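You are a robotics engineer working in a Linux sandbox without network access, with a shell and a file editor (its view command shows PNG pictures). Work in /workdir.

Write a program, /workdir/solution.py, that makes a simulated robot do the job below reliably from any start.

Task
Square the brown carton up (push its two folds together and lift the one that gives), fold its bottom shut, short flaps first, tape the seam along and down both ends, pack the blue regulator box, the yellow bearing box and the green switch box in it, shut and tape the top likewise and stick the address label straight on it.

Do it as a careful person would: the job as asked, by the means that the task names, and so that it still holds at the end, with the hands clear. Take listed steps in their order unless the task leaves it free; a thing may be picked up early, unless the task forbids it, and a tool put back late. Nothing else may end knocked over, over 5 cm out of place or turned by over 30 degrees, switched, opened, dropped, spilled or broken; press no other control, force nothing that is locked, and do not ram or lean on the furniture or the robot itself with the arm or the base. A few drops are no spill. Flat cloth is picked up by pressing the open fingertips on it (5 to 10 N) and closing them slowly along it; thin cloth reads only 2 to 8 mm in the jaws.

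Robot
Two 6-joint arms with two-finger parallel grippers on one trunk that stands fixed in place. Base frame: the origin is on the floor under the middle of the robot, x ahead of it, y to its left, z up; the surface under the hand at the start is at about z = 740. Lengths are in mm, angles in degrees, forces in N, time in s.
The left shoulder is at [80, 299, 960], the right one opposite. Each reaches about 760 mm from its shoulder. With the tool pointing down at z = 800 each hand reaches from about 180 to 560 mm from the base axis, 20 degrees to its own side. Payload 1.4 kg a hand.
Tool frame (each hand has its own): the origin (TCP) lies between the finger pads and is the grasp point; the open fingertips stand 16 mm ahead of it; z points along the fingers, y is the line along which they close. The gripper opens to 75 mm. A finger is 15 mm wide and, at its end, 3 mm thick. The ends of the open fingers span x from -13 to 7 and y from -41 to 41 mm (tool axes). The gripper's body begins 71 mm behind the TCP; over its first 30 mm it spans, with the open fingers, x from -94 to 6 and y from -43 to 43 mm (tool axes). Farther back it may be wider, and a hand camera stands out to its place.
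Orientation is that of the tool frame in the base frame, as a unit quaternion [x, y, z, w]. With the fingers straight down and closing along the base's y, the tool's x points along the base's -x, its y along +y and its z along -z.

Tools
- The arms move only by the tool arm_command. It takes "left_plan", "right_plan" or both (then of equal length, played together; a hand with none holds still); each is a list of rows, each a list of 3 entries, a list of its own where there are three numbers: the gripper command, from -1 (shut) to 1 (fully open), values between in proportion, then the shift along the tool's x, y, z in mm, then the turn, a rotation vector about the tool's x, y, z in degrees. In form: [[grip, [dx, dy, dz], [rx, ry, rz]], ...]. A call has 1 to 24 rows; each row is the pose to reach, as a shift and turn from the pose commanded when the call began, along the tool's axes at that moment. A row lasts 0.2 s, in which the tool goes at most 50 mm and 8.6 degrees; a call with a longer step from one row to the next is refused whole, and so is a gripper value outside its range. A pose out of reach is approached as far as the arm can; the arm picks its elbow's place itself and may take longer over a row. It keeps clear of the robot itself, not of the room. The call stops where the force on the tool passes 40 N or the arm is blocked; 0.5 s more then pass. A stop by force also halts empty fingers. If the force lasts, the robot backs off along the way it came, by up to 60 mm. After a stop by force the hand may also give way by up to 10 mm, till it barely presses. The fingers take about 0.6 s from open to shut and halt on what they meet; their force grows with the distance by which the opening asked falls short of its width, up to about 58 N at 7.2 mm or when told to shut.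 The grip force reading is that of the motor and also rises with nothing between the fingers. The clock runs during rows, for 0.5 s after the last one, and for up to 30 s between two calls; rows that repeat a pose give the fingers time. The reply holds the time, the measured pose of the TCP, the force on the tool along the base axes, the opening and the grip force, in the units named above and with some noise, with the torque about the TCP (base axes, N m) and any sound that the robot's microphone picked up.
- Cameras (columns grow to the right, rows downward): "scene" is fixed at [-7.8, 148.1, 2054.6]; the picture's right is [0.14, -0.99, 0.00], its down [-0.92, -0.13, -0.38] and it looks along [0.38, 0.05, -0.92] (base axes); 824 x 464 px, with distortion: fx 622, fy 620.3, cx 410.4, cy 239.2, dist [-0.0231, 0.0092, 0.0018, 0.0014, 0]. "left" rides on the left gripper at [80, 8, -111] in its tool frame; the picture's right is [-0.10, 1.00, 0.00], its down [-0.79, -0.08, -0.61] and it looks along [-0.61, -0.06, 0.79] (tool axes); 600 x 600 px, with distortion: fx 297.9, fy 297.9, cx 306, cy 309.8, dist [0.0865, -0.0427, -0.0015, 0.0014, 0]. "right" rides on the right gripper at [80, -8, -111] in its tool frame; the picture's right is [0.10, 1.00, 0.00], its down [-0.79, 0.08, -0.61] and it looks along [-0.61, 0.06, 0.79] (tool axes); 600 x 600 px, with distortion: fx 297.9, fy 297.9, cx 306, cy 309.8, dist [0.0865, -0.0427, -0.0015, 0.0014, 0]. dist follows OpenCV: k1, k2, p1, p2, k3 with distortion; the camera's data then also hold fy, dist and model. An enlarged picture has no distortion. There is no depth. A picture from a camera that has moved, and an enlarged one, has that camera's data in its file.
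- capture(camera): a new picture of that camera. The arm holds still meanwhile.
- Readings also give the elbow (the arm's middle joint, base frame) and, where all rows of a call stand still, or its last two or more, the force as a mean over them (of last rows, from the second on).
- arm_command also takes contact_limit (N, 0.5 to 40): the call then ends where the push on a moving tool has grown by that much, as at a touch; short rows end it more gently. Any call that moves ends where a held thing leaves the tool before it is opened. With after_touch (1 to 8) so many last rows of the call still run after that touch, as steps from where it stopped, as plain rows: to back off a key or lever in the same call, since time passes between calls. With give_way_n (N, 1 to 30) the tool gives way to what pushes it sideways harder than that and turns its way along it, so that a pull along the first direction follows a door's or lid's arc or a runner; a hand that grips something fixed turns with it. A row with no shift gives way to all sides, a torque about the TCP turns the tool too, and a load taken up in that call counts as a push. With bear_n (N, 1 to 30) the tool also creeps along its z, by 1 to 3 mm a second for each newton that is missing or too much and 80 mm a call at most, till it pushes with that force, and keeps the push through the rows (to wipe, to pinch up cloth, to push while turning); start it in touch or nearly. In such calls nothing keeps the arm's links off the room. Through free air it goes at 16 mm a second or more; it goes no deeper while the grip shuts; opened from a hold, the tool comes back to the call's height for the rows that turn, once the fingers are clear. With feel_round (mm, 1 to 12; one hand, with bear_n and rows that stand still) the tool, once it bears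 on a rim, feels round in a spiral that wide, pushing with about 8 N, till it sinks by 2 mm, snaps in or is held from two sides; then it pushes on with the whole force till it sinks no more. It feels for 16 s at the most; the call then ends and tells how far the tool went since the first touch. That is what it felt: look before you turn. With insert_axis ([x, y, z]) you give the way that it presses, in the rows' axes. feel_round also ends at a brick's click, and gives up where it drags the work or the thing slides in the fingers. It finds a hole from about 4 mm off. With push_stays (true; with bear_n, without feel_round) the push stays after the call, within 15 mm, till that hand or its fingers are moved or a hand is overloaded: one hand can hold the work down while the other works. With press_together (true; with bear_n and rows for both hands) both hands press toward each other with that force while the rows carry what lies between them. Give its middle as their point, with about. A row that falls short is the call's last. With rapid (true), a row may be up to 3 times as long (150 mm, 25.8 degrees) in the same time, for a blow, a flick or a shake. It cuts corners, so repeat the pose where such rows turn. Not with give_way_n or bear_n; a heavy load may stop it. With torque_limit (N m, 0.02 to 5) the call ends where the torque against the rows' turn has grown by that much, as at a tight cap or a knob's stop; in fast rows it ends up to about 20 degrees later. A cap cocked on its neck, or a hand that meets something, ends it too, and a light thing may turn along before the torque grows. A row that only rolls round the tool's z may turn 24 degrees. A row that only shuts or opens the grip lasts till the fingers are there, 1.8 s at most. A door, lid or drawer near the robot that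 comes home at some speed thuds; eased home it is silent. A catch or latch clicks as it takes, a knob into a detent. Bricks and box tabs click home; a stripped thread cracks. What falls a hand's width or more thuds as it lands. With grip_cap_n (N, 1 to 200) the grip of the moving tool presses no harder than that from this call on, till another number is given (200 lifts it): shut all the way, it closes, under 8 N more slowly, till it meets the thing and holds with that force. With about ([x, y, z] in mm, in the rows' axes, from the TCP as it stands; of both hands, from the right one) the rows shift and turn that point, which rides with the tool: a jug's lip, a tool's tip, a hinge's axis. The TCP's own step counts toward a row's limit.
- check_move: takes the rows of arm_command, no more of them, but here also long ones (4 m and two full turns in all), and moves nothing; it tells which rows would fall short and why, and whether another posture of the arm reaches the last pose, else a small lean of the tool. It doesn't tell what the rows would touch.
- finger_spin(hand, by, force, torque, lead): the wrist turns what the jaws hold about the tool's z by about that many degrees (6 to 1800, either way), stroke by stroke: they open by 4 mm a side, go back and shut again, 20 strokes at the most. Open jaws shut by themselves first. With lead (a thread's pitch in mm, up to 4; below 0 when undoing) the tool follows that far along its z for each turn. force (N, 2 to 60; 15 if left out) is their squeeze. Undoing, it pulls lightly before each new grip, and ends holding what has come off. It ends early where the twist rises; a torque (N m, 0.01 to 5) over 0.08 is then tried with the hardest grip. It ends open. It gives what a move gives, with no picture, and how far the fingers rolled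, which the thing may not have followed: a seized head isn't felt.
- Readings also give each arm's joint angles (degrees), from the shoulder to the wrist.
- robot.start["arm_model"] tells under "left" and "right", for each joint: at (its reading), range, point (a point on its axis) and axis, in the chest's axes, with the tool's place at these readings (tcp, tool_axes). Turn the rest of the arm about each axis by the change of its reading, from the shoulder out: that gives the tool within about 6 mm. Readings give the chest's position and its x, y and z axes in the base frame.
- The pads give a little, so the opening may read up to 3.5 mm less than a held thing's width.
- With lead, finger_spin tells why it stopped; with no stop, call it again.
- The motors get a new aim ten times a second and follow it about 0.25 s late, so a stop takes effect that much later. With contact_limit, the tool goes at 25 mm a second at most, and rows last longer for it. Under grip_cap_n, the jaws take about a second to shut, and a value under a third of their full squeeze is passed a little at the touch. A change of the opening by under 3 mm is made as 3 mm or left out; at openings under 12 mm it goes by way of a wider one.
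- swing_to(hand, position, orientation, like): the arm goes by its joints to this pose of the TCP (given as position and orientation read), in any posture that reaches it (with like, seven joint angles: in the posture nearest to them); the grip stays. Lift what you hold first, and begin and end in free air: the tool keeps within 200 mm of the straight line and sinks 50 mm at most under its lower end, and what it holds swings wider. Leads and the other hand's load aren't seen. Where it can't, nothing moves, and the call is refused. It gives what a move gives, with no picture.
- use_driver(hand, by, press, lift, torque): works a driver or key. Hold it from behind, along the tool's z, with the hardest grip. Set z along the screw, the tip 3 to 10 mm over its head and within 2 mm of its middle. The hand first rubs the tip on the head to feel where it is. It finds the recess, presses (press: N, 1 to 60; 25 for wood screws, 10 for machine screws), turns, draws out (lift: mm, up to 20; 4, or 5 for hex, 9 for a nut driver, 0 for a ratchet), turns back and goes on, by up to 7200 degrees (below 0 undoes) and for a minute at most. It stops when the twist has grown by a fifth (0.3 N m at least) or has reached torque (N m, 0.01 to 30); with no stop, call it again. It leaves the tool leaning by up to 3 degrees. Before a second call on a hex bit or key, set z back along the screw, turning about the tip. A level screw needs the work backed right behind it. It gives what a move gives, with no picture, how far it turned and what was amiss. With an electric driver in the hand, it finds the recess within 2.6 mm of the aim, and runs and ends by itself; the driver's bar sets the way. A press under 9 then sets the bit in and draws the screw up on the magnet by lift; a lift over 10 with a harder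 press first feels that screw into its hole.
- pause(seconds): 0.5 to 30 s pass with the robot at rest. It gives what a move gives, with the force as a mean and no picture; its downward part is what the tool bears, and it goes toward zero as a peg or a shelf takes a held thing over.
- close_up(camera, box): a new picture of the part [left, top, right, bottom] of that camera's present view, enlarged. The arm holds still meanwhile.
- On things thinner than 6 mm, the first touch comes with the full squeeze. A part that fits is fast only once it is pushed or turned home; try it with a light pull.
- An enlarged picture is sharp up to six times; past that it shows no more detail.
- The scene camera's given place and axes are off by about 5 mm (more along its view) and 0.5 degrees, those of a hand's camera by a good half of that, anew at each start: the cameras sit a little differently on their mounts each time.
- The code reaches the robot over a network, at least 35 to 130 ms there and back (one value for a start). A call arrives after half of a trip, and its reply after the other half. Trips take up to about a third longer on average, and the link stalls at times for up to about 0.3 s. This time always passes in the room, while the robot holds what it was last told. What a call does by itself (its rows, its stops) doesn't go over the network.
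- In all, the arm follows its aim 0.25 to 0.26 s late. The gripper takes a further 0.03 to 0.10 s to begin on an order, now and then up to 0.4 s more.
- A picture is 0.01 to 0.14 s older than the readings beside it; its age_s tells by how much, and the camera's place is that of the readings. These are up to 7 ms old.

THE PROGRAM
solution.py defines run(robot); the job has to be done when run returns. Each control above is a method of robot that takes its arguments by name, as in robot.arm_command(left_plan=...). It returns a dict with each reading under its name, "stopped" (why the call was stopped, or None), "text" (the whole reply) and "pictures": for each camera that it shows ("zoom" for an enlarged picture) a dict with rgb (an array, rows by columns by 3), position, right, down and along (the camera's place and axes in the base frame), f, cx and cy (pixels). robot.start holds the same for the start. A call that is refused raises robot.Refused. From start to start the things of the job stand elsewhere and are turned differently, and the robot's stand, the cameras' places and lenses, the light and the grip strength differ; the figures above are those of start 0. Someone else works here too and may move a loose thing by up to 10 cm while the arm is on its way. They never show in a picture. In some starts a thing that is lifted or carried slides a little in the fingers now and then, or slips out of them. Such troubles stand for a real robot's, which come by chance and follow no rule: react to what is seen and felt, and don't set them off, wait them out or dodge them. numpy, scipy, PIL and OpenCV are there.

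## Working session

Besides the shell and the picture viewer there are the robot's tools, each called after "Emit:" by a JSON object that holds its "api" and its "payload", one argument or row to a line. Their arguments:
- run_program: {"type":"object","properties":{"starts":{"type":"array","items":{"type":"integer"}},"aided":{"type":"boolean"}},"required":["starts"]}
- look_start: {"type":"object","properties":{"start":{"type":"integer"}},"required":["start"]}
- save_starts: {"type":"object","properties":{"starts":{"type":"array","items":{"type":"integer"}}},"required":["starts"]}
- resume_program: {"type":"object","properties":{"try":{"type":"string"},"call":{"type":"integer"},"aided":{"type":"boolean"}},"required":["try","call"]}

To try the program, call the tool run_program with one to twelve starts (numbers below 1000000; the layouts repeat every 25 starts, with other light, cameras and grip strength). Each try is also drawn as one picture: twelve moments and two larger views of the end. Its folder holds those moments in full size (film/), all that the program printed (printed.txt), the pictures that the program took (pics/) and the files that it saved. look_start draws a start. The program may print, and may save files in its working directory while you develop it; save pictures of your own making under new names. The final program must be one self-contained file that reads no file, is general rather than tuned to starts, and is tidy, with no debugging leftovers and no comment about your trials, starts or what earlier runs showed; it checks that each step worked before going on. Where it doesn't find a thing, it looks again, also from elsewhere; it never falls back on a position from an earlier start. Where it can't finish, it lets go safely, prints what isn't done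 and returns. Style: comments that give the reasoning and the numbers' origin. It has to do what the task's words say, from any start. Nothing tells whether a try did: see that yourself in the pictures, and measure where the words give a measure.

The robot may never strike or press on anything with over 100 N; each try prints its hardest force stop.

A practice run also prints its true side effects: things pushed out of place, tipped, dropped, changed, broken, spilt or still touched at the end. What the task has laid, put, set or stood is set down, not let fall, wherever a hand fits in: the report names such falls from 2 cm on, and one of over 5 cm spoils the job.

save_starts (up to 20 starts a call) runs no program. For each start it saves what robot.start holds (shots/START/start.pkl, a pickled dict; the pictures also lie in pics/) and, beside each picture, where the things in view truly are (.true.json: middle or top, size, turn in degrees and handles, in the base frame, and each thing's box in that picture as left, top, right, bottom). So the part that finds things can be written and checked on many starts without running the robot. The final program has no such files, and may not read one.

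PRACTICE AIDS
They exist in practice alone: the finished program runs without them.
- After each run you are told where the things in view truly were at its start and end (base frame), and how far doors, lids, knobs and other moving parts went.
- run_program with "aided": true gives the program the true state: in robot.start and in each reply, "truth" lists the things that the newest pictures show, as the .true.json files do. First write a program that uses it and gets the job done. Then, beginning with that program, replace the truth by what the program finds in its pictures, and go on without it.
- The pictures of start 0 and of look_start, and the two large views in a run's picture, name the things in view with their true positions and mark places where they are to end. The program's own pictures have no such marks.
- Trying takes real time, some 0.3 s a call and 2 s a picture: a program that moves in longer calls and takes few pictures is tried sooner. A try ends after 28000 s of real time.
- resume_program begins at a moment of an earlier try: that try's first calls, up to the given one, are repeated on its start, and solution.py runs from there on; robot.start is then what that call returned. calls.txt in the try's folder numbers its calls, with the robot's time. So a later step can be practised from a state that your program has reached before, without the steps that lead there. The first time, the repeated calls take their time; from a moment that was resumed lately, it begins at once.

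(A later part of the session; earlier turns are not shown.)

View /workdir/tmp/m.png

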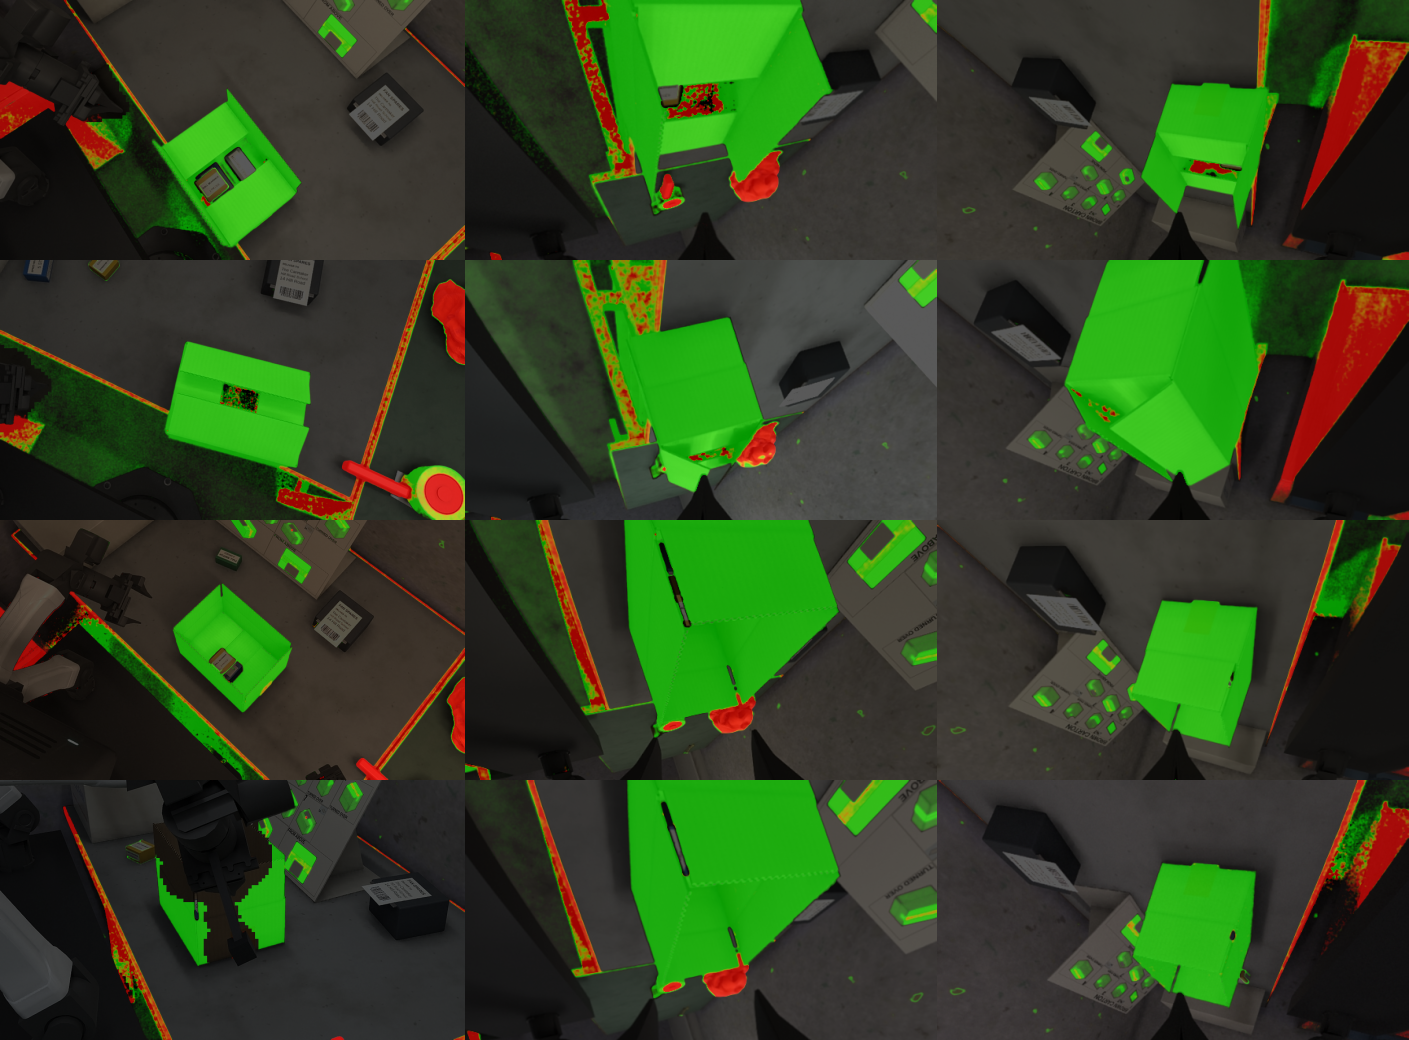

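```bash
cd /workdir; wc -l src/*.py; cat src/a_geometry.py src/b_arms.py
```

```text
  119 src/a_geometry.py
  316 src/b_arms.py
  339 src/c_vision.py
  209 src/d_things.py
  141 src/e_job.py
  709 src/f_steps.py
   43 src/g_run.py
 1876 total
"""Square up a flat carton, tape its bottom, pack three boxes, tape its top and label it.

Lengths are in mm, angles in degrees and forces in N. Poses are 4 x 4 matrices in the base
frame unless a name says otherwise.

Three ideas carry the program:
  * The arms' readings are off by up to 2.5 degrees a joint, so they and the cameras are first
    calibrated on the flat carton. All plans are made in that true space.
  * The arms are soft and feel little. A force is made by commanding the pose that the joints'
    stiffness needs for it (see `pressing`), not by feedback.
  * Things are found by fitting the outline of a model to their colour in several pictures.
    Every step looks before it acts and looks again to see that it worked.
"""
import itertools

import cv2
import numpy as np
from scipy.spatial.transform import Rotation

SIDES = ("left", "right")
SIGN = {"left": 1, "right": -1}  # the side of the base's y on which an arm stands
TABLE = 740.0  # height of the table, from the robot's description
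X, Y, Z = np.eye(3)


class Setback(Exception):
    """Something went other than planned; the step may look again and start over."""


# ---------------------------------------------------------------------------- geometry

def sind(a):
    return np.sin(np.radians(a))


def cosd(a):
    return np.cos(np.radians(a))


def norm(v):
    return np.linalg.norm(v, axis=-1)


def unit(v):
    v = np.asarray(v, float)
    return v / (norm(v)[..., None] + 1e-12)


def wrap(angle, period=360):
    return (angle + period / 2) % period - period / 2


def ramp(value, zero, one):
    """A soft threshold: 0 at `zero`, 1 at `one`."""
    return np.clip((value - zero) / (one - zero), 0, 1)


def rot(axis, angle):
    """The matrix of a turn about a unit axis."""
    x, y, z = axis
    k = np.array([[0, -z, y], [z, 0, -x], [-y, x, 0]])
    return np.eye(3) + sind(angle) * k + (1 - cosd(angle)) * k @ k


def rot_by(vector):
    return rot(unit(vector), norm(vector))


def turn_of(R):
    return np.degrees(Rotation.from_matrix(R).as_rotvec())


def pose(p=(0, 0, 0), R=None):
    T = np.eye(4)
    T[:3, 3] = p
    if R is not None:
        T[:3, :3] = R
    return T


def spot(x, y, yaw=0, z=TABLE):
    """A level frame."""
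    return pose((x, y, z), rot(Z, yaw))


def raised(T, height):
    return pose((0, 0, height)) @ T


def inverse(T):
    return pose(-T[:3, :3].T @ T[:3, 3], T[:3, :3].T)


def at(T, points):
    return np.asarray(points, float) @ T[:3, :3].T + T[:3, 3]


def yaw_of(T):
    return np.degrees(np.arctan2(T[1, 0], T[0, 0]))


def axes(z, x):
    """The orientation with this z axis and its x axis as near to `x` as can be."""
    z = unit(z)
    x = unit(x - np.dot(x, z) * z)
    return np.column_stack([x, np.cross(z, x), z])


def blend(A, B, t):
    turn = turn_of(B[:3, :3] @ A[:3, :3].T)
    return pose(A[:3, 3] * (1 - t) + B[:3, 3] * t, rot_by(turn * t) @ A[:3, :3])


def gap(A, B):
    """Distance and angle between two poses."""
    return norm(A[:3, 3] - B[:3, 3]), norm(turn_of(A[:3, :3].T @ B[:3, :3]))


DOWN = axes(-Z, -X)  # fingers straight down, closing along the base's y


# ---------------------------------------------------------------------------- kinematics
# From robot.start["arm_model"]: a base turn, three parallel joints, a wrist yaw and a roll.
# The readings' third entry is no joint and is left out.

UPPER_ARM, FOREARM, WRIST_LINK = 264.0, 252.2, 74.0
ELBOW_CROOK = 13.76  # the forearm's bend: the arm is straight at this elbow reading
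WRIST_TO_TCP = np.array([44.3, 0, 166.0])
LOWEST = np.array([-148, -88, ELBOW_CROOK + 8, -88, 2, -118])
HIGHEST = np.array([173, 118, 175, 88, 178, 118])
# N m per radian, from how far the joints trail under the tape gun's weight.
STIFFNESS = np.array([80, 80, 80, 10, 10, 10.0])

FINGERTIP = (-3, 0, 16)  # the middle of the fingers' ends, in the tool frame
FINGER_BACK = (7, 0, 16)  # the end of their straight side; the other side slopes away


def arm_base(side):
    return np.array([60.0, 300 * SIGN[side], 960])


def links(side, q):
    """The tool's pose, and the places of shoulder, elbow and the two wrist joints."""
    s = -SIGN[side]
    heading = rot(Z, s * q[0])
    pitch = q[1] + q[2] + q[3]
    points = [arm_base(side) + 20 * heading[:, 0]]
    for length, a in ((UPPER_ARM, q[1]), (FOREARM, q[1] + q[2] - ELBOW_CROOK), (WRIST_LINK, pitch)):
        points.append(points[-1] + length * (sind(a) * heading[:, 0] + cosd(a) * Z))
    R = heading @ rot(Y, pitch) @ rot(X, s * (q[4] - 90)) @ rot(Z, s * q[5])
    return pose(points[-1] + R @ WRIST_TO_TCP, R), np.array(points)


def tool_at(side, q):
    return links(side, q)[0]


def joints_for(side, T):
    """The elbow-up joint angles for a pose. Out of reach, the elbow comes out past straight."""
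    s = -SIGN[side]
    wrist = at(T, -WRIST_TO_TCP) - arm_base(side)
    heading = np.degrees(np.arctan2(wrist[1], wrist[0]))
    R = rot(Z, -heading) @ T[:3, :3]
    pitch = wrap(np.degrees(np.arctan2(R[0, 2], R[2, 2])) - 150) + 150
    yaw = -np.degrees(np.arcsin(np.clip(R[1, 2], -1, 1)))
    rest = (rot(Y, pitch) @ rot(X, yaw)).T @ R
    roll = np.degrees(np.arctan2(rest[1, 0], rest[0, 0]))
    out = norm(wrist[:2]) - 20 - WRIST_LINK * sind(pitch)
    up = wrist[2] - WRIST_LINK * cosd(pitch)
    span = np.hypot(out, up)
    bend = np.arccos(np.clip((span ** 2 - UPPER_ARM ** 2 - FOREARM ** 2)
                             / (2 * UPPER_ARM * FOREARM), -1, 1))
    shoulder = np.degrees(np.arctan2(out, up)
                          - np.arctan2(FOREARM * np.sin(bend), UPPER_ARM + FOREARM * np.cos(bend)))
    elbow = np.degrees(bend) + ELBOW_CROOK
    too_far = max(0, span - UPPER_ARM - FOREARM)
    return np.array([s * heading, shoulder, elbow - too_far / 4, pitch - shoulder - elbow,
                     90 + s * yaw, s * roll])


def margin(side, T):
    """Degrees left to the nearest joint's end at this pose; below 0 it is out of reach."""
    q = joints_for(side, T)
    return min((q - LOWEST).min(), (HIGHEST - q).min())


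def with_point(place, R, point=FINGERTIP):
    """The pose of this orientation that brings a point of the tool to a place."""
    return pose(np.asarray(place, float) - R @ point, R)


def bearing(side, T, *loads):
    """The command that leaves the soft arm at T under outer loads, each (place, force)."""
    q = joints_for(side, T)
    here = tool_at(side, q)
    torque = np.zeros(6)
    for i, step in enumerate(np.eye(6) * 0.01):
        moved = tool_at(side, q + step) @ inverse(here)
        work = sum((at(moved, place) - place) @ force for place, force in loads)
        torque[i] = work / 1000 / np.radians(0.01)
    return tool_at(side, q - np.degrees(torque / STIFFNESS)) @ inverse(here) @ T


def pressing(side, T, force, point=FINGERTIP):
    """The command with which a point of the tool, held up at T, pushes with this force."""
    return bearing(side, T, (at(T, point), -np.asarray(force, float)))


def leaned(side, T, point=FINGERTIP):
    """T tipped outward about a point of the tool, as little as it takes to come within reach."""
    outward = unit((T[:3, 3] - arm_base(side)) * (1, 1, 0))
    for lean in range(0, 61, 3):
        tipped = with_point(at(T, point), rot(np.cross(outward, Z), lean) @ T[:3, :3], point)
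        if margin(side, tipped) > 5:
            return tipped
    return T


def hand_balls(opening):
    """Balls (x, y, z, radius) that cover the gripper, in the tool frame."""
    half = opening / 2
    return np.array([ball for s in (1, -1) for ball in (
        (-3, s * (half + 2), 7, 12), (-9, s * (half + 5), -15, 19), (-22, s * (half + 8), -43, 30),
        (-18, s * 28, -80, 30), (-68, s * 25, -78, 30))] + [(-44, 0, -118, 36)])


CAMERA_BALLS = np.array([(80, 0, -125, 22), (50, 0, -135, 13), (20, 0, -140, 15)])


def moved_balls(T, balls):
    return np.c_[at(T, balls[:, :3]), balls[:, 3]]


def arm_balls(side, q):
    """Balls that cover an arm from the shoulder to the wrist."""
    shoulder, elbow, pitch_joint, yaw_joint = links(side, q)[1]
    centres = np.vstack([np.linspace(shoulder, elbow, 5), np.linspace(elbow, pitch_joint, 6)[1:],
                         yaw_joint])
    return np.c_[centres, [55] * 5 + [45] * 4 + [50, 48]]


def clearance(balls, blocks, others):
    """The least room between balls and the table, blocks (pose, half sizes) and other balls."""
    room = [balls[:, 2] - TABLE, (norm(balls[:, None, :3] - others[:, :3]) - others[:, 3]).min(1)]
    for T, half in blocks:
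        beyond = np.abs(at(inverse(T), balls[:, :3])) - half
        room.append(norm(np.maximum(beyond, 0)) + np.minimum(beyond.max(1), 0))
    return (np.min(room, axis=0) - balls[:, 3]).min()


# ---------------------------------------------------------------------------- moving the arms

def other(side):
    return SIDES[side == "left"]


def both(make):
    """A pose or a list of poses for each hand, as the arguments of a move."""
    return {side: make(side) for side in SIDES}


HAND_CAMERA = np.array([80, 0, -111])  # in the tool frame
SIGHT = rot(Y, -16) @ Z  # the middle of its free view: 22 degrees above the fingertips


def looking(eye, target, roll=0):
    """The tool's pose with its camera at `eye`; at roll 0 the fingers are beyond the target."""
    R = axes(np.subtract(target, eye), -Z) @ rot(Z, roll) @ rot(Y, 16)
    return with_point(eye, R, HAND_CAMERA)


def viewpoint(side, target, swing=0):
    """A pose in reach from which the hand's camera looks down on a place."""
    back = rot(Z, swing) @ unit((arm_base(side) - target) * (1, 1, 0))
    poses = [looking(target + back * distance + 290 * Z, target, roll)
             for distance in range(100, 400, 40) for roll in (0, 30, -30)]
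    return next((T for T in poses if margin(side, T) > 8), REST[side])


# Beside the work, out of the scene camera's way and with the whole carton in the hands' view.
REST = both(lambda side: looking((230, 390 * SIGN[side], 1050), (425, 0, 850), 15 * SIGN[side]))


class Arms:
    """Moves the hands to true poses, keeping count of what the robot was last told."""

    ROW = 0.2  # s a row lasts

    def __init__(self, robot, calibration):
        self.robot, self.calibration = robot, calibration
        self.reading = robot.start
        self.aim = both(self.read)  # commands are relative to the last one, so it has to be known
        self.adrift = set(SIDES)  # hands whose aim is known only to within the joints' friction
        self.jaws = both(self.opening)
        self.carried = both(lambda side: np.zeros((0, 4)))  # balls round a held thing
        self.blocks = {}  # what stands in the way, by name
        self.moves = 0  # tells whether anything may have changed since a look

    def call(self, name, **arguments):
        try:
            reply = getattr(self.robot, name)(**arguments)
        except self.robot.Refused as refusal:
            raise Setback(f"the robot refused: {refusal}")
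        if "left_position" in reply:
            self.reading = reply
        return reply

    def read(self, side):
        turn = Rotation.from_quat(self.reading[side + "_orientation"]).as_matrix()
        return pose(self.reading[side + "_position"], turn)

    def read_joints(self, side):
        return np.delete(self.reading[side + "_joint angles"], 2)

    def opening(self, side):
        return self.reading[side + "_opening"]

    def heard(self, sound):
        """Whether the microphone picked this up during the last call."""
        return any(line.startswith("heard") and sound in line for line in self.reading["text"].split("\n"))

    def true_joints(self, side):
        return self.read_joints(side) + self.calibration.offsets(side)

    def where(self, side):
        """Where the tool truly is."""
        return self.calibration.correction(side, self.read_joints(side)) @ self.read(side)

    def goal(self, side):
        """Where the tool would truly be if nothing held it back."""
        return self.calibration.correction(side, joints_for(side, self.aim[side])) @ self.aim[side]

    def command(self, side, T):
        """What the robot has to be told for a true pose; cut back to the joints' ranges."""
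        q = joints_for(side, T) - self.calibration.offsets(side)
        return tool_at(side, np.clip(q, LOWEST + 0.5, HIGHEST - 0.5))

    def balls(self, side, q):
        on_tool = np.vstack([hand_balls(self.jaws[side]), CAMERA_BALLS, self.carried[side]])
        return np.vstack([moved_balls(tool_at(side, q), on_tool), arm_balls(side, q)])

    def move(self, speed=150, turn=35, jaws=None, wait=0, **ways):
        """Go straight through the poses given for each hand, both keeping step.

        `jaws` gives openings by hand, `wait` the seconds to stay at the end. A stop is a Setback.
        """
        ways = {side: [self.command(side, T) for T in np.reshape(way, (-1, 4, 4))]
                for side, way in ways.items()}
        rows = {side: [self.aim[side]] for side in ways}
        for i in range(max(map(len, ways.values()))):
            legs = {side: (rows[side][-1], way[min(i, len(way) - 1)]) for side, way in ways.items()}
            seconds = max(max(np.divide(gap(*leg), (speed, turn))) for leg in legs.values())
            count = int(seconds / self.ROW) + 1
            for side, leg in legs.items():
                rows[side] += [blend(*leg, (k + 1) / count) for k in range(count)]
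        self.jaws.update(jaws or {})
        self.play({side: path[1:] + path[-1:] * round(wait / self.ROW)
                   for side, path in rows.items()})

    def play(self, rows, **options):
        """Send commands row by row, in calls of the 24 rows that the robot takes at most."""
        for first in range(0, max(map(len, rows.values())), 24):
            plans = {}
            for side, path in rows.items():
                steps = [inverse(self.aim[side]) @ T for T in path[first:first + 24]]
                grip = float(np.clip(self.jaws[side] / 37.5 - 1, -1, 1))
                plans[side + "_plan"] = [[grip, T[:3, 3].round(2).tolist(),
                                          turn_of(T[:3, :3]).round(3).tolist()] for T in steps]
            reply = self.call("arm_command", **plans, **options)
            self.moves += 1
            fell_short = "out of reach" in reply["text"]
            for side, path in rows.items():
                # After a stop the robot takes the measured pose as its command.
                self.aim[side] = self.read(side) if reply["stopped"] else path[first:first + 24][-1]
            if reply["stopped"] or fell_short:
                self.adrift |= set(rows)
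            if reply["stopped"]:
                raise Setback(f"the arm stopped: {reply['stopped']}")

    def fingers(self, side, opening, force=None):
        """Set the jaws and give them the second they take; returns the opening reached."""
        self.jaws[side] = opening
        self.play({side: [self.aim[side]] * 5}, **({"grip_cap_n": force} if force else {}))
        return self.opening(side)

    def settle(self, side, T, **options):
        """Go to T and make up for what friction left of the way (8 mm with a level hand)."""
        self.move(**{side: T}, **options)
        short = T[:3, 3] - self.where(side)[:3, 3]
        if norm(short) > 2:
            self.move(**{side: pose(short) @ T}, **options)

    def route(self, side, T, others):
        """Joint angles on a short way to T that keeps 20 mm clear, or comes nearest to that."""
        def detours(end):
            return [], [raised(end, 70)], [pose((-30, 60 * SIGN[side], 130)) @ end]

        start = self.goal(side)
        blocks = list(self.blocks.values())
        least, best = np.inf, None
        for vias in itertools.product(detours(start), ([], [REST[side]]), detours(T)):
            stops = [start, *(leaned(side, V) for V in sum(vias, [])), T]
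            stops = np.clip([joints_for(side, stop) for stop in stops], LOWEST, HIGHEST)
            way = [q for a, b in zip(stops, stops[1:])
                   for q in np.linspace(a, b, int(np.abs(b - a).max() / 4) + 2)[1:]]
            cost = 30 * len(way)
            for q in way:
                if cost < least:
                    cost += max(20 - clearance(self.balls(side, q), blocks, others), 0) ** 2
            if cost < least:
                least, best = cost, way
        return best

    def travel(self, jaws=None, **goals):
        """Take the hands through free air, by their joints and round what is in the way."""
        self.jaws.update(jaws or {})
        ways = {}
        for side, T in goals.items():
            mate = other(side)
            there = joints_for(mate, goals[mate]) if mate in goals else self.true_joints(mate)
            ways[side] = [tool_at(side, q) for q in self.route(side, T, self.balls(mate, there))]
        self.move(speed=230, turn=42, **ways)
        for side in self.adrift & set(goals):
            # swing_to is the one absolute command, so it makes the aim known again.
            aim = self.aim[side]
            self.call("swing_to", hand=side, position=aim[:3, 3].tolist(),
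                      orientation=Rotation.from_matrix(aim[:3, :3]).as_quat().tolist(),
                      like=list(self.reading[side + "_joint angles"]))
            self.adrift.remove(side)

    def rest(self, *sides):
        sides = [side for side in sides or SIDES
                 if side in self.adrift or max(gap(self.goal(side), REST[side])) > 15]
        if sides:
            self.travel(**{side: REST[side] for side in sides})
```

```bash
cd /workdir; cat src/c_vision.py
```

```text
# ---------------------------------------------------------------------------- pictures

class Calibration:
    """How far the cameras' given places and the joints' readings are off.

    Each camera has a shift and a turn, and each arm six joint offsets. The spreads are those of
    the robot's description: 5 mm and 0.5 degrees for the scene camera, a good half of that for
    a hand's, and a few degrees at the tool.
    """

    SLOTS = {"scene": np.arange(6), "left": np.arange(6, 18), "right": np.arange(18, 30)}
    SPREAD = np.array([6] * 3 + [0.5] * 3 + ([4] * 3 + [0.3] * 3 + [1.5] * 3 + [2] * 3) * 2)

    def __init__(self):
        self.values = np.zeros(30)
        self.certainty = np.diag(1 / self.SPREAD ** 2)  # the inverse of the covariance
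        self.grey = {}  # the table's colour in each camera

    def offsets(self, side):
        return self.values[self.SLOTS[side][6:]]

    def correction(self, side, q, offsets=None):
        """The motion that takes the tool from where it is read to where it is."""
        offsets = self.offsets(side) if offsets is None else offsets
        return tool_at(side, q + offsets) @ inverse(tool_at(side, q))


def unglared(value, light, usual):
    """The glossy things pale where they mirror the lamp; they grow as much brighter than usual."""
    return value * np.clip(light / usual, 1, 2)


# Colours by a = ln(R / B) and b = ln(G / sqrt(R B)), both less the table's, and by brightness as
# a share of the table's. a and b hardly change with light or shade. Measured (a, b): board
# (0.55, 0.06), tape (1.05, 0.12), wooden furniture (0.5, -0.04), red (0.95, -0.38),
# yellow (1.1, 0.37), green (-0.12, 0.4), blue (-0.85, 0). Each ramp lies between neighbours.
COLOURS = {
    "board": lambda a, b, light: ramp(a, 0.14, 0.42) * ramp(abs(b - 0.11 * a), 0.085, 0.05),
    "tape": lambda a, b, light: ramp(a, 0.7, 0.9) * ramp(abs(b - 0.11 * a), 0.14, 0.09),
    "red": lambda a, b, light: ramp(unglared(-b, light, 0.6), 0.12, 0.26) * ramp(a, 0.1, 0.25),
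    "yellow": lambda a, b, light: ramp(b - 0.11 * a, 0.05, 0.14) * ramp(a, 0.25, 0.55),
    "green": lambda a, b, light: ramp(unglared(b, light, 0.6), 0.1, 0.28) * ramp(a, 0.3, 0.1),
    "blue": lambda a, b, light: ramp(unglared(-a, light, 0.6), 0.2, 0.55),
    "pale": lambda a, b, light: ramp(light, 0.5, 0.95) * ramp(abs(a), 0.42, 0.14),
}


def sample(image, pixels):
    """Values between pixels; nan outside the picture."""
    grid = np.nan_to_num(pixels, nan=-9).astype(np.float32).reshape(-1, pixels.shape[-2], 2)
    values = cv2.remap(image, grid, None, cv2.INTER_LINEAR, borderValue=(np.nan,) * 3)
    return values.reshape(pixels.shape[:-1] + image.shape[2:])


class View:
    """One picture, with its camera's data and with the robot's own parts marked as hidden."""

    def __init__(self, camera, picture, arms):
        self.camera, self.calibration = camera, arms.calibration
        self.rgb = picture["rgb"]
        self.given = pose(picture["position"],
                          np.column_stack([picture[k] for k in ("right", "down", "along")]))
        self.focal = np.array([picture["f"], picture.get("fy", picture["f"])])
        self.centre = np.array([picture["cx"], picture["cy"]])
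        self.lens = picture.get("dist", np.zeros(5))
        self.maps = {}
        if camera in SIDES:
            self.joints, self.tool = arms.read_joints(camera), arms.read(camera)
        balls = both(lambda side: arms.balls(side, arms.true_joints(side)))
        fingers = np.zeros((0, 4))
        if camera in SIDES:
            fingers = moved_balls(arms.where(camera), hand_balls(arms.opening(camera)))
            balls[camera] = arm_balls(camera, arms.true_joints(camera))
        self.hidden = self.covered_by(np.vstack(list(balls.values())))
        self.behind_fingers = self.covered_by(fingers)

    def place(self, values=None):
        """The camera's true pose, by the calibration or by other values for it."""
        values = self.calibration.values if values is None else values
        mine = values[Calibration.SLOTS[self.camera]]
        if self.camera == "scene":
            return pose(self.given[:3, 3] + mine[:3], rot_by(mine[3:]) @ self.given[:3, :3])
        return (self.calibration.correction(self.camera, self.joints, mine[6:])
                @ self.given @ pose(mine[:3], rot_by(mine[3:6])))

    def project(self, points, place=None):
        local = at(inverse(self.place() if place is None else place), points)
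        x, y = np.moveaxis(local[..., :2] / np.maximum(local[..., 2:], 1), -1, 0)
        k1, k2, p1, p2, k3 = self.lens
        # Past the picture's corners (r2 = 2.2) the lens polynomial folds back.
        r2 = np.where(x * x + y * y < 2.2, x * x + y * y, np.nan)
        k = 1 + r2 * (k1 + r2 * (k2 + r2 * k3))
        bent = [x * k + 2 * p1 * x * y + p2 * (r2 + 2 * x * x),
                y * k + 2 * p2 * x * y + p1 * (r2 + 2 * y * y)]
        return np.stack(bent, -1) * self.focal + self.centre

    def rays(self):
        """The directions of every sixth pixel, which is fine enough for masks."""
        rows, columns = self.rgb.shape[:2]
        v, u = np.mgrid[3:rows:6, 3:columns:6]
        flat = (np.stack([u, v], -1) - self.centre) / self.focal
        return unit(np.dstack([flat, np.ones(u.shape)])) @ self.place()[:3, :3].T

    def covered_by(self, balls):
        """The mask of the rays that meet any of the balls, grown by 5 mm."""
        centres = balls[:, :3] - self.place()[:3, 3]
        along = self.rays() @ centres.T
        hit = (along > 0) & ((centres ** 2).sum(1) - along ** 2 < (balls[:, 3] + 5) ** 2)
        return hit.any(-1).astype(np.uint8)

    def hide_behind(self, T, half, height):
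        """Also mark the rays that meet a block before they have come down to this height."""
        eye, rays = self.place()[:3, 3], self.rays()
        ends = (np.array([-half, half])[:, None, None] - at(inverse(T), eye)) / (rays @ T[:3, :3])
        enters, leaves = ends.min(0).max(-1), ends.max(0).min(-1)
        self.hidden |= (0 < enters) & (enters < leaves) & (eye[2] + enters * rays[..., 2] > height)

    def full_size(self, mask):
        return cv2.resize(mask, self.rgb.shape[1::-1], interpolation=cv2.INTER_NEAREST) > 0

    def table_colour(self):
        """The median of the brighter, greyer pixels on the table ahead of the robot."""
        x, y = np.mgrid[330:680:10, -300:500:10]
        image = self.rgb.astype(np.float32)
        image[self.full_size(self.hidden | self.behind_fingers)] = np.nan
        seen = sample(image, self.project(np.dstack([x, y, np.full(x.shape, TABLE)])))
        seen = seen[np.isfinite(seen).all(-1)] + 4
        if len(seen) < 100:
            raise Setback(f"the {self.camera} camera does not see the table")
        seen = seen[seen.mean(1) > 0.6 * np.percentile(seen.mean(1), 75)]
        warmth = np.log(seen[:, 0] / seen[:, 2])
        return np.median(seen[abs(warmth - np.percentile(warmth, 20)) < 0.12], axis=0)

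    def map(self, colour):
        """Per pixel: how much it is of this colour (nan where hidden), and its brightness."""
        if colour not in self.maps:
            if self.camera not in self.calibration.grey:
                self.calibration.grey[self.camera] = self.table_colour()
            grey = self.calibration.grey[self.camera].astype(np.float32)
            even = (cv2.GaussianBlur(self.rgb.astype(np.float32), (0, 0), 0.7) + 4) / grey
            r, g, b = cv2.split(np.log(even))
            light = even.mean(-1)
            # The green share is the noisier of the two.
            share = COLOURS[colour](r - b, cv2.GaussianBlur(g - (r + b) / 2, (0, 0), 1), light)
            # The balls are too coarse for the camera's own fingers; those are dark and grey.
            dull = cv2.GaussianBlur((light < 0.55) * (np.hypot(r - b, r - g) < 0.33) * 1.0,
                                    (0, 0), 1.5) > 0.4
            share[self.full_size(self.hidden) | dull & self.full_size(self.behind_fingers)] = np.nan
            self.maps = {colour: np.dstack([share, light]).astype(np.float32)}
        return self.maps[colour]


def fingertips(views):
    """The pixels of one hand's two open fingertips, each with the point that it shows.

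    They tie the camera to the fingers. The brightest of several pictures has only them dark.
    """
    view = views[0]
    light = cv2.GaussianBlur(np.max([v.rgb.mean(-1) for v in views], axis=0), (0, 0), 0.6)
    found = []
    for tip in ((5, 39.5, 16), (5, -39.5, 16)):
        u, v = view.project(at(view.tool, tip), view.given).astype(int)
        window = light[v - 25:v + 35, u - 30:u + 30]
        bright, dark = np.median(window[:10]), np.percentile(window, 10)
        parts = cv2.connectedComponents((window < (bright + dark) / 2).astype(np.uint8))[1]
        if bright > 1.8 * dark and parts[-1].any():
            rows, columns = np.nonzero(parts == np.bincount(parts[-1])[1:].argmax() + 1)
            top = rows.min()
            if top > 3:
                found.append((tip, (u - 30 + columns[rows <= top + 2].mean(), v - 25.5 + top)))
    return found


# ---------------------------------------------------------------------------- fitting outlines
# A model gives its flat faces, as an array (faces, 4 corners, 3), for a vector of values whose
# first three are x, y and yaw.

def edge_points(faces, spacing):
    """Points along the faces' edges, as the numbers of two corners and the share between them."""
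    first = np.arange(faces.size // 3)
    second = first // 4 * 4 + (first + 1) % 4
    corners = faces.reshape(-1, 3)
    counts = np.maximum(norm(corners[first] - corners[second]) // spacing, 1).astype(int)
    share = np.concatenate([(np.arange(n) + 0.5) / n for n in counts])
    return np.repeat(first, counts), np.repeat(second, counts), share[:, None]


def outline(faces, a, b, share, eye, focal):
    """Which edge points lie on the outline as seen from `eye`, and the way out from each."""
    corners = faces.reshape(-1, 3)
    rays = corners[a] * (1 - share) + corners[b] * share - eye
    across = unit(np.cross(rays, corners[b] - corners[a])) * norm(rays)[:, None] / focal
    sides = np.cross(faces - eye, np.roll(faces, -1, axis=1) - eye)
    sides *= np.sign(np.einsum("fk,fk->f", sides[:, 0], faces[:, 2] - eye))[:, None, None]

    def covered(pixels):
        return (np.einsum("nk,fek->nfe", rays + pixels * across, sides) > 0).all(2).any(1)

    # Slivers and slits a few pixels wide are lost in the blur.
    near, far = [np.array([covered(-px), covered(px)]) for px in (2, 6)]
    on = (near[0] != near[1]) & (near == far).all(0)
    return on, across * np.where(near[0], 1, -1)[:, None]


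def find_edges(image, pixels, normals, reach):
    """How far out along each normal the colour ends; nan where it does not, and which were hidden."""
    steps = np.arange(-reach - 5, reach + 6)
    lines = sample(image, pixels[:, None] + steps[:, None] * normals[:, None])
    share, light = lines[..., 0], lines[..., 1]
    n = 2 * reach + 1
    fall = sum(share[:, 5 - k:5 - k + n] - share[:, 5 + k:5 + k + n] for k in (2, 3, 4)) / 3
    fall = np.nan_to_num(fall, nan=-1)
    best = (fall - 0.3 * np.abs(steps[5:-5]) / max(reach, 8)).argmax(1)
    row, window = np.arange(len(best))[:, None], best[:, None] + np.arange(1, 10)
    share, light = share[row, window], light[row, window]
    # Against a dark ground the colour bleeds outward, so brightness has a say in the last pixel.
    inside = np.minimum(share / np.maximum(share[:, :3].max(1), 0.3)[:, None], 1)
    inside *= ramp(light / light[:, :3].min(1)[:, None], 0.3, 0.8)
    first = inside[:, :4].argmax(1)
    offset = steps[best + 1] - 0.5 + first + (inside * (np.arange(9) >= first[:, None])).sum(1)
    hidden = np.isnan(lines[:, reach:reach + 11, 0]).any(1)
    return np.where(fall[row[:, 0], best] > 0.5, offset, np.nan), hidden


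def absorb(slopes, misses, weights, normals):
    """One view's normal equations. The whole view may be off by 1.5 pixels, which is allowed for."""
    A = np.c_[slopes, normals]
    H, g = A.T @ (A * weights[:, None]), A.T @ (misses * weights)
    K = H[:-2, -2:] @ np.linalg.inv(H[-2:, -2:] + np.eye(2) / 1.5 ** 2)
    return H[:-2, :-2] - K @ H[-2:, :-2], g[:-2] - K @ g[-2:]


def fit(model, guess, views, calibrate=False):
    """Move the model till its outline lies on the colour's edges, sought ever less far (mm).

    Returns the share of the outline in sight that agrees, and the values. With `calibrate`, the
    calibration is fitted along with the model, and kept if the outline agrees. Till there is
    one, the views disagree by 20 mm, so it is always fitted along.
    """
    calibration = views[0].calibration
    n = len(guess)
    start = np.r_[guess, calibration.values]
    prior = np.zeros((n + 30, n + 30))
    prior[:n, :n], prior[n:, n:] = np.diag(1.0 / np.square(model.spread)), calibration.certainty
    tips = []
    for side in SIDES if calibrate else ():
        own = [view for view in views if view.camera == side]
        tips += [(own[0], *tip) for tip in fingertips(own)] if own else []
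    loose = calibrate or not calibration.values.any()
    free = n + 30 if loose else n
    state = start.copy()
    nudges = np.eye(n + 30) * 0.05
    for reach in np.repeat((40, 25, 15, 8, 4, 3) if loose else (25, 15, 8, 4, 3), 2):
        faces = model.faces(state[:n])
        a, b, share = edge_points(faces, model.spacing)
        corners = np.array([faces] + [model.faces((state + d)[:n]) for d in nudges[:n]])
        corners = corners.reshape(n + 1, -1, 3)
        points = corners[:, a] * (1 - share) + corners[:, b] * share
        H, g = prior.copy(), prior @ (start - state)
        agreeing = in_sight = 0
        for view in views:
            place = view.place(state[n:])
            on, outward = outline(faces, a, b, share, place[:3, 3], view.focal[0])
            on &= np.isfinite(view.project(points[0] + outward, place) + view.project(points[0], place))[:, 0]
            if not on.any():
                continue
            pixels = view.project(points[:, on], place)
            along = view.project(points[0, on] + unit(corners[0, b] - corners[0, a])[on], place)
            normals = unit(np.nan_to_num(along - pixels[0])[:, ::-1] * (1, -1))
            step = view.project(points[0, on] + outward[on], place) - pixels[0]
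            normals *= np.sign((normals * step).sum(1))[:, None]
            per_mm = view.focal[0] / norm(points[0, on] - place[:3, 3])
            far = int(np.clip(reach * np.median(per_mm), 4, 60))
            misses, hidden = find_edges(view.map(model.colour), pixels[0], normals, far)
            agreeing += (np.abs(misses[~hidden]) < 1.5 + 2.5 * per_mm[~hidden]).sum()
            in_sight += (~hidden).sum()
            slopes = np.zeros((len(misses), n + 30))
            slopes[:, :n] = ((pixels[1:] - pixels[0]) * normals).sum(-1).T / 0.05
            for i in n + Calibration.SLOTS[view.camera] if loose else ():
                moved = view.project(points[0, on], view.place((state + nudges[i])[n:]))
                slopes[:, i] = ((moved - pixels[0]) * normals).sum(-1) / 0.05
            good = np.isfinite(misses + slopes.sum(1))
            weights = 1 / (3 ** 2 * (1 + (misses[good] / (0.4 * far)) ** 2))
            view_H, view_g = absorb(slopes[good], misses[good], weights, normals[good])
            H, g = H + view_H, g + view_g
        for view, tip, pixel in tips:
            def seen(values):
                mount = values[Calibration.SLOTS[view.camera]]
                return view.project(at(view.tool, tip), view.given @ pose(mount[:3], rot_by(mount[3:6])))
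            slopes = np.array([seen((state + d)[n:]) - seen(state[n:]) for d in nudges]) / 0.05
            H, g = H + slopes @ slopes.T, g + slopes @ (pixel - seen(state[n:]))
        state[:free] += np.linalg.solve(H[:free, :free], g[:free])
    # The few points added count against a fit that rests on very little.
    support = agreeing / (in_sight + 8)
    if calibrate and support >= model.enough:
        calibration.values = state[n:]
        calibration.certainty = H[n:, n:] - H[n:, :n] @ np.linalg.solve(H[:n, :n], H[:n, n:])
    return support, state[:n]


def search(model, views, radius, turn):
    """The three best places for the model within a radius and a turn, by the colour it covers."""
    guess, step = model.values, model.spacing
    points, weights = model.probes(np.r_[0, 0, 0, guess[3:]])
    n, rim = int(radius // step), int(norm(points[:, :2]).max() // step) + 1
    grid = np.dstack(np.mgrid[-n - rim:n + rim + 1, -n - rim:n + rim + 1]) * step + guess[:2]
    heights = np.round(points[:, 2] / step) * step
    layers = {}
    for height in set(heights):
        plane = np.dstack([grid, np.full(grid.shape[:2], height)])
        seen = np.array([sample(view.map(model.colour), view.project(plane))[..., 0] for view in views])
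        # The mean over the views; a place that none of them shows tells a little against.
        layers[height] = (np.nansum(seen, axis=0) + 0.03) / (np.isfinite(seen).sum(0) + 0.1)
    yaws = guess[2] + np.arange(-turn, turn + 1, 10)
    scores = np.zeros((len(yaws), 2 * n + 1, 2 * n + 1))
    for score, yaw in zip(scores, yaws):
        cells = np.round(at(spot(0, 0, yaw), points)[:, :2] / step).astype(int) + rim
        for (i, j), height, weight in zip(cells, heights, weights):
            score += weight * layers[height][i:i + 2 * n + 1, j:j + 2 * n + 1]
    for _ in range(3):
        k, i, j = np.unravel_index(scores.argmax(), scores.shape)
        yield np.r_[grid[i + rim, j + rim], yaws[k], guess[3:]]
        scores[max(k - 2, 0):k + 3, max(i - 2, 0):i + 3, max(j - 2, 0):j + 3] = -np.inf


def locate(models, views, radius, turn):
    """The support, values and model of the best fit: where a model is expected, else round there."""
    def best(results):
        return max(results, key=lambda result: result[0])

    support, values, model = best((*fit(model, model.values, views), model) for model in models)
    searches = [(model, search(model, views, radius, turn)) for model in models]
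    for _ in range(3):
        if support < model.plenty:
            results = [(*fit(model, next(places), views), model) for model, places in searches]
            support, values, model = best([(support, values, model)] + results)
    return support, values, model
```

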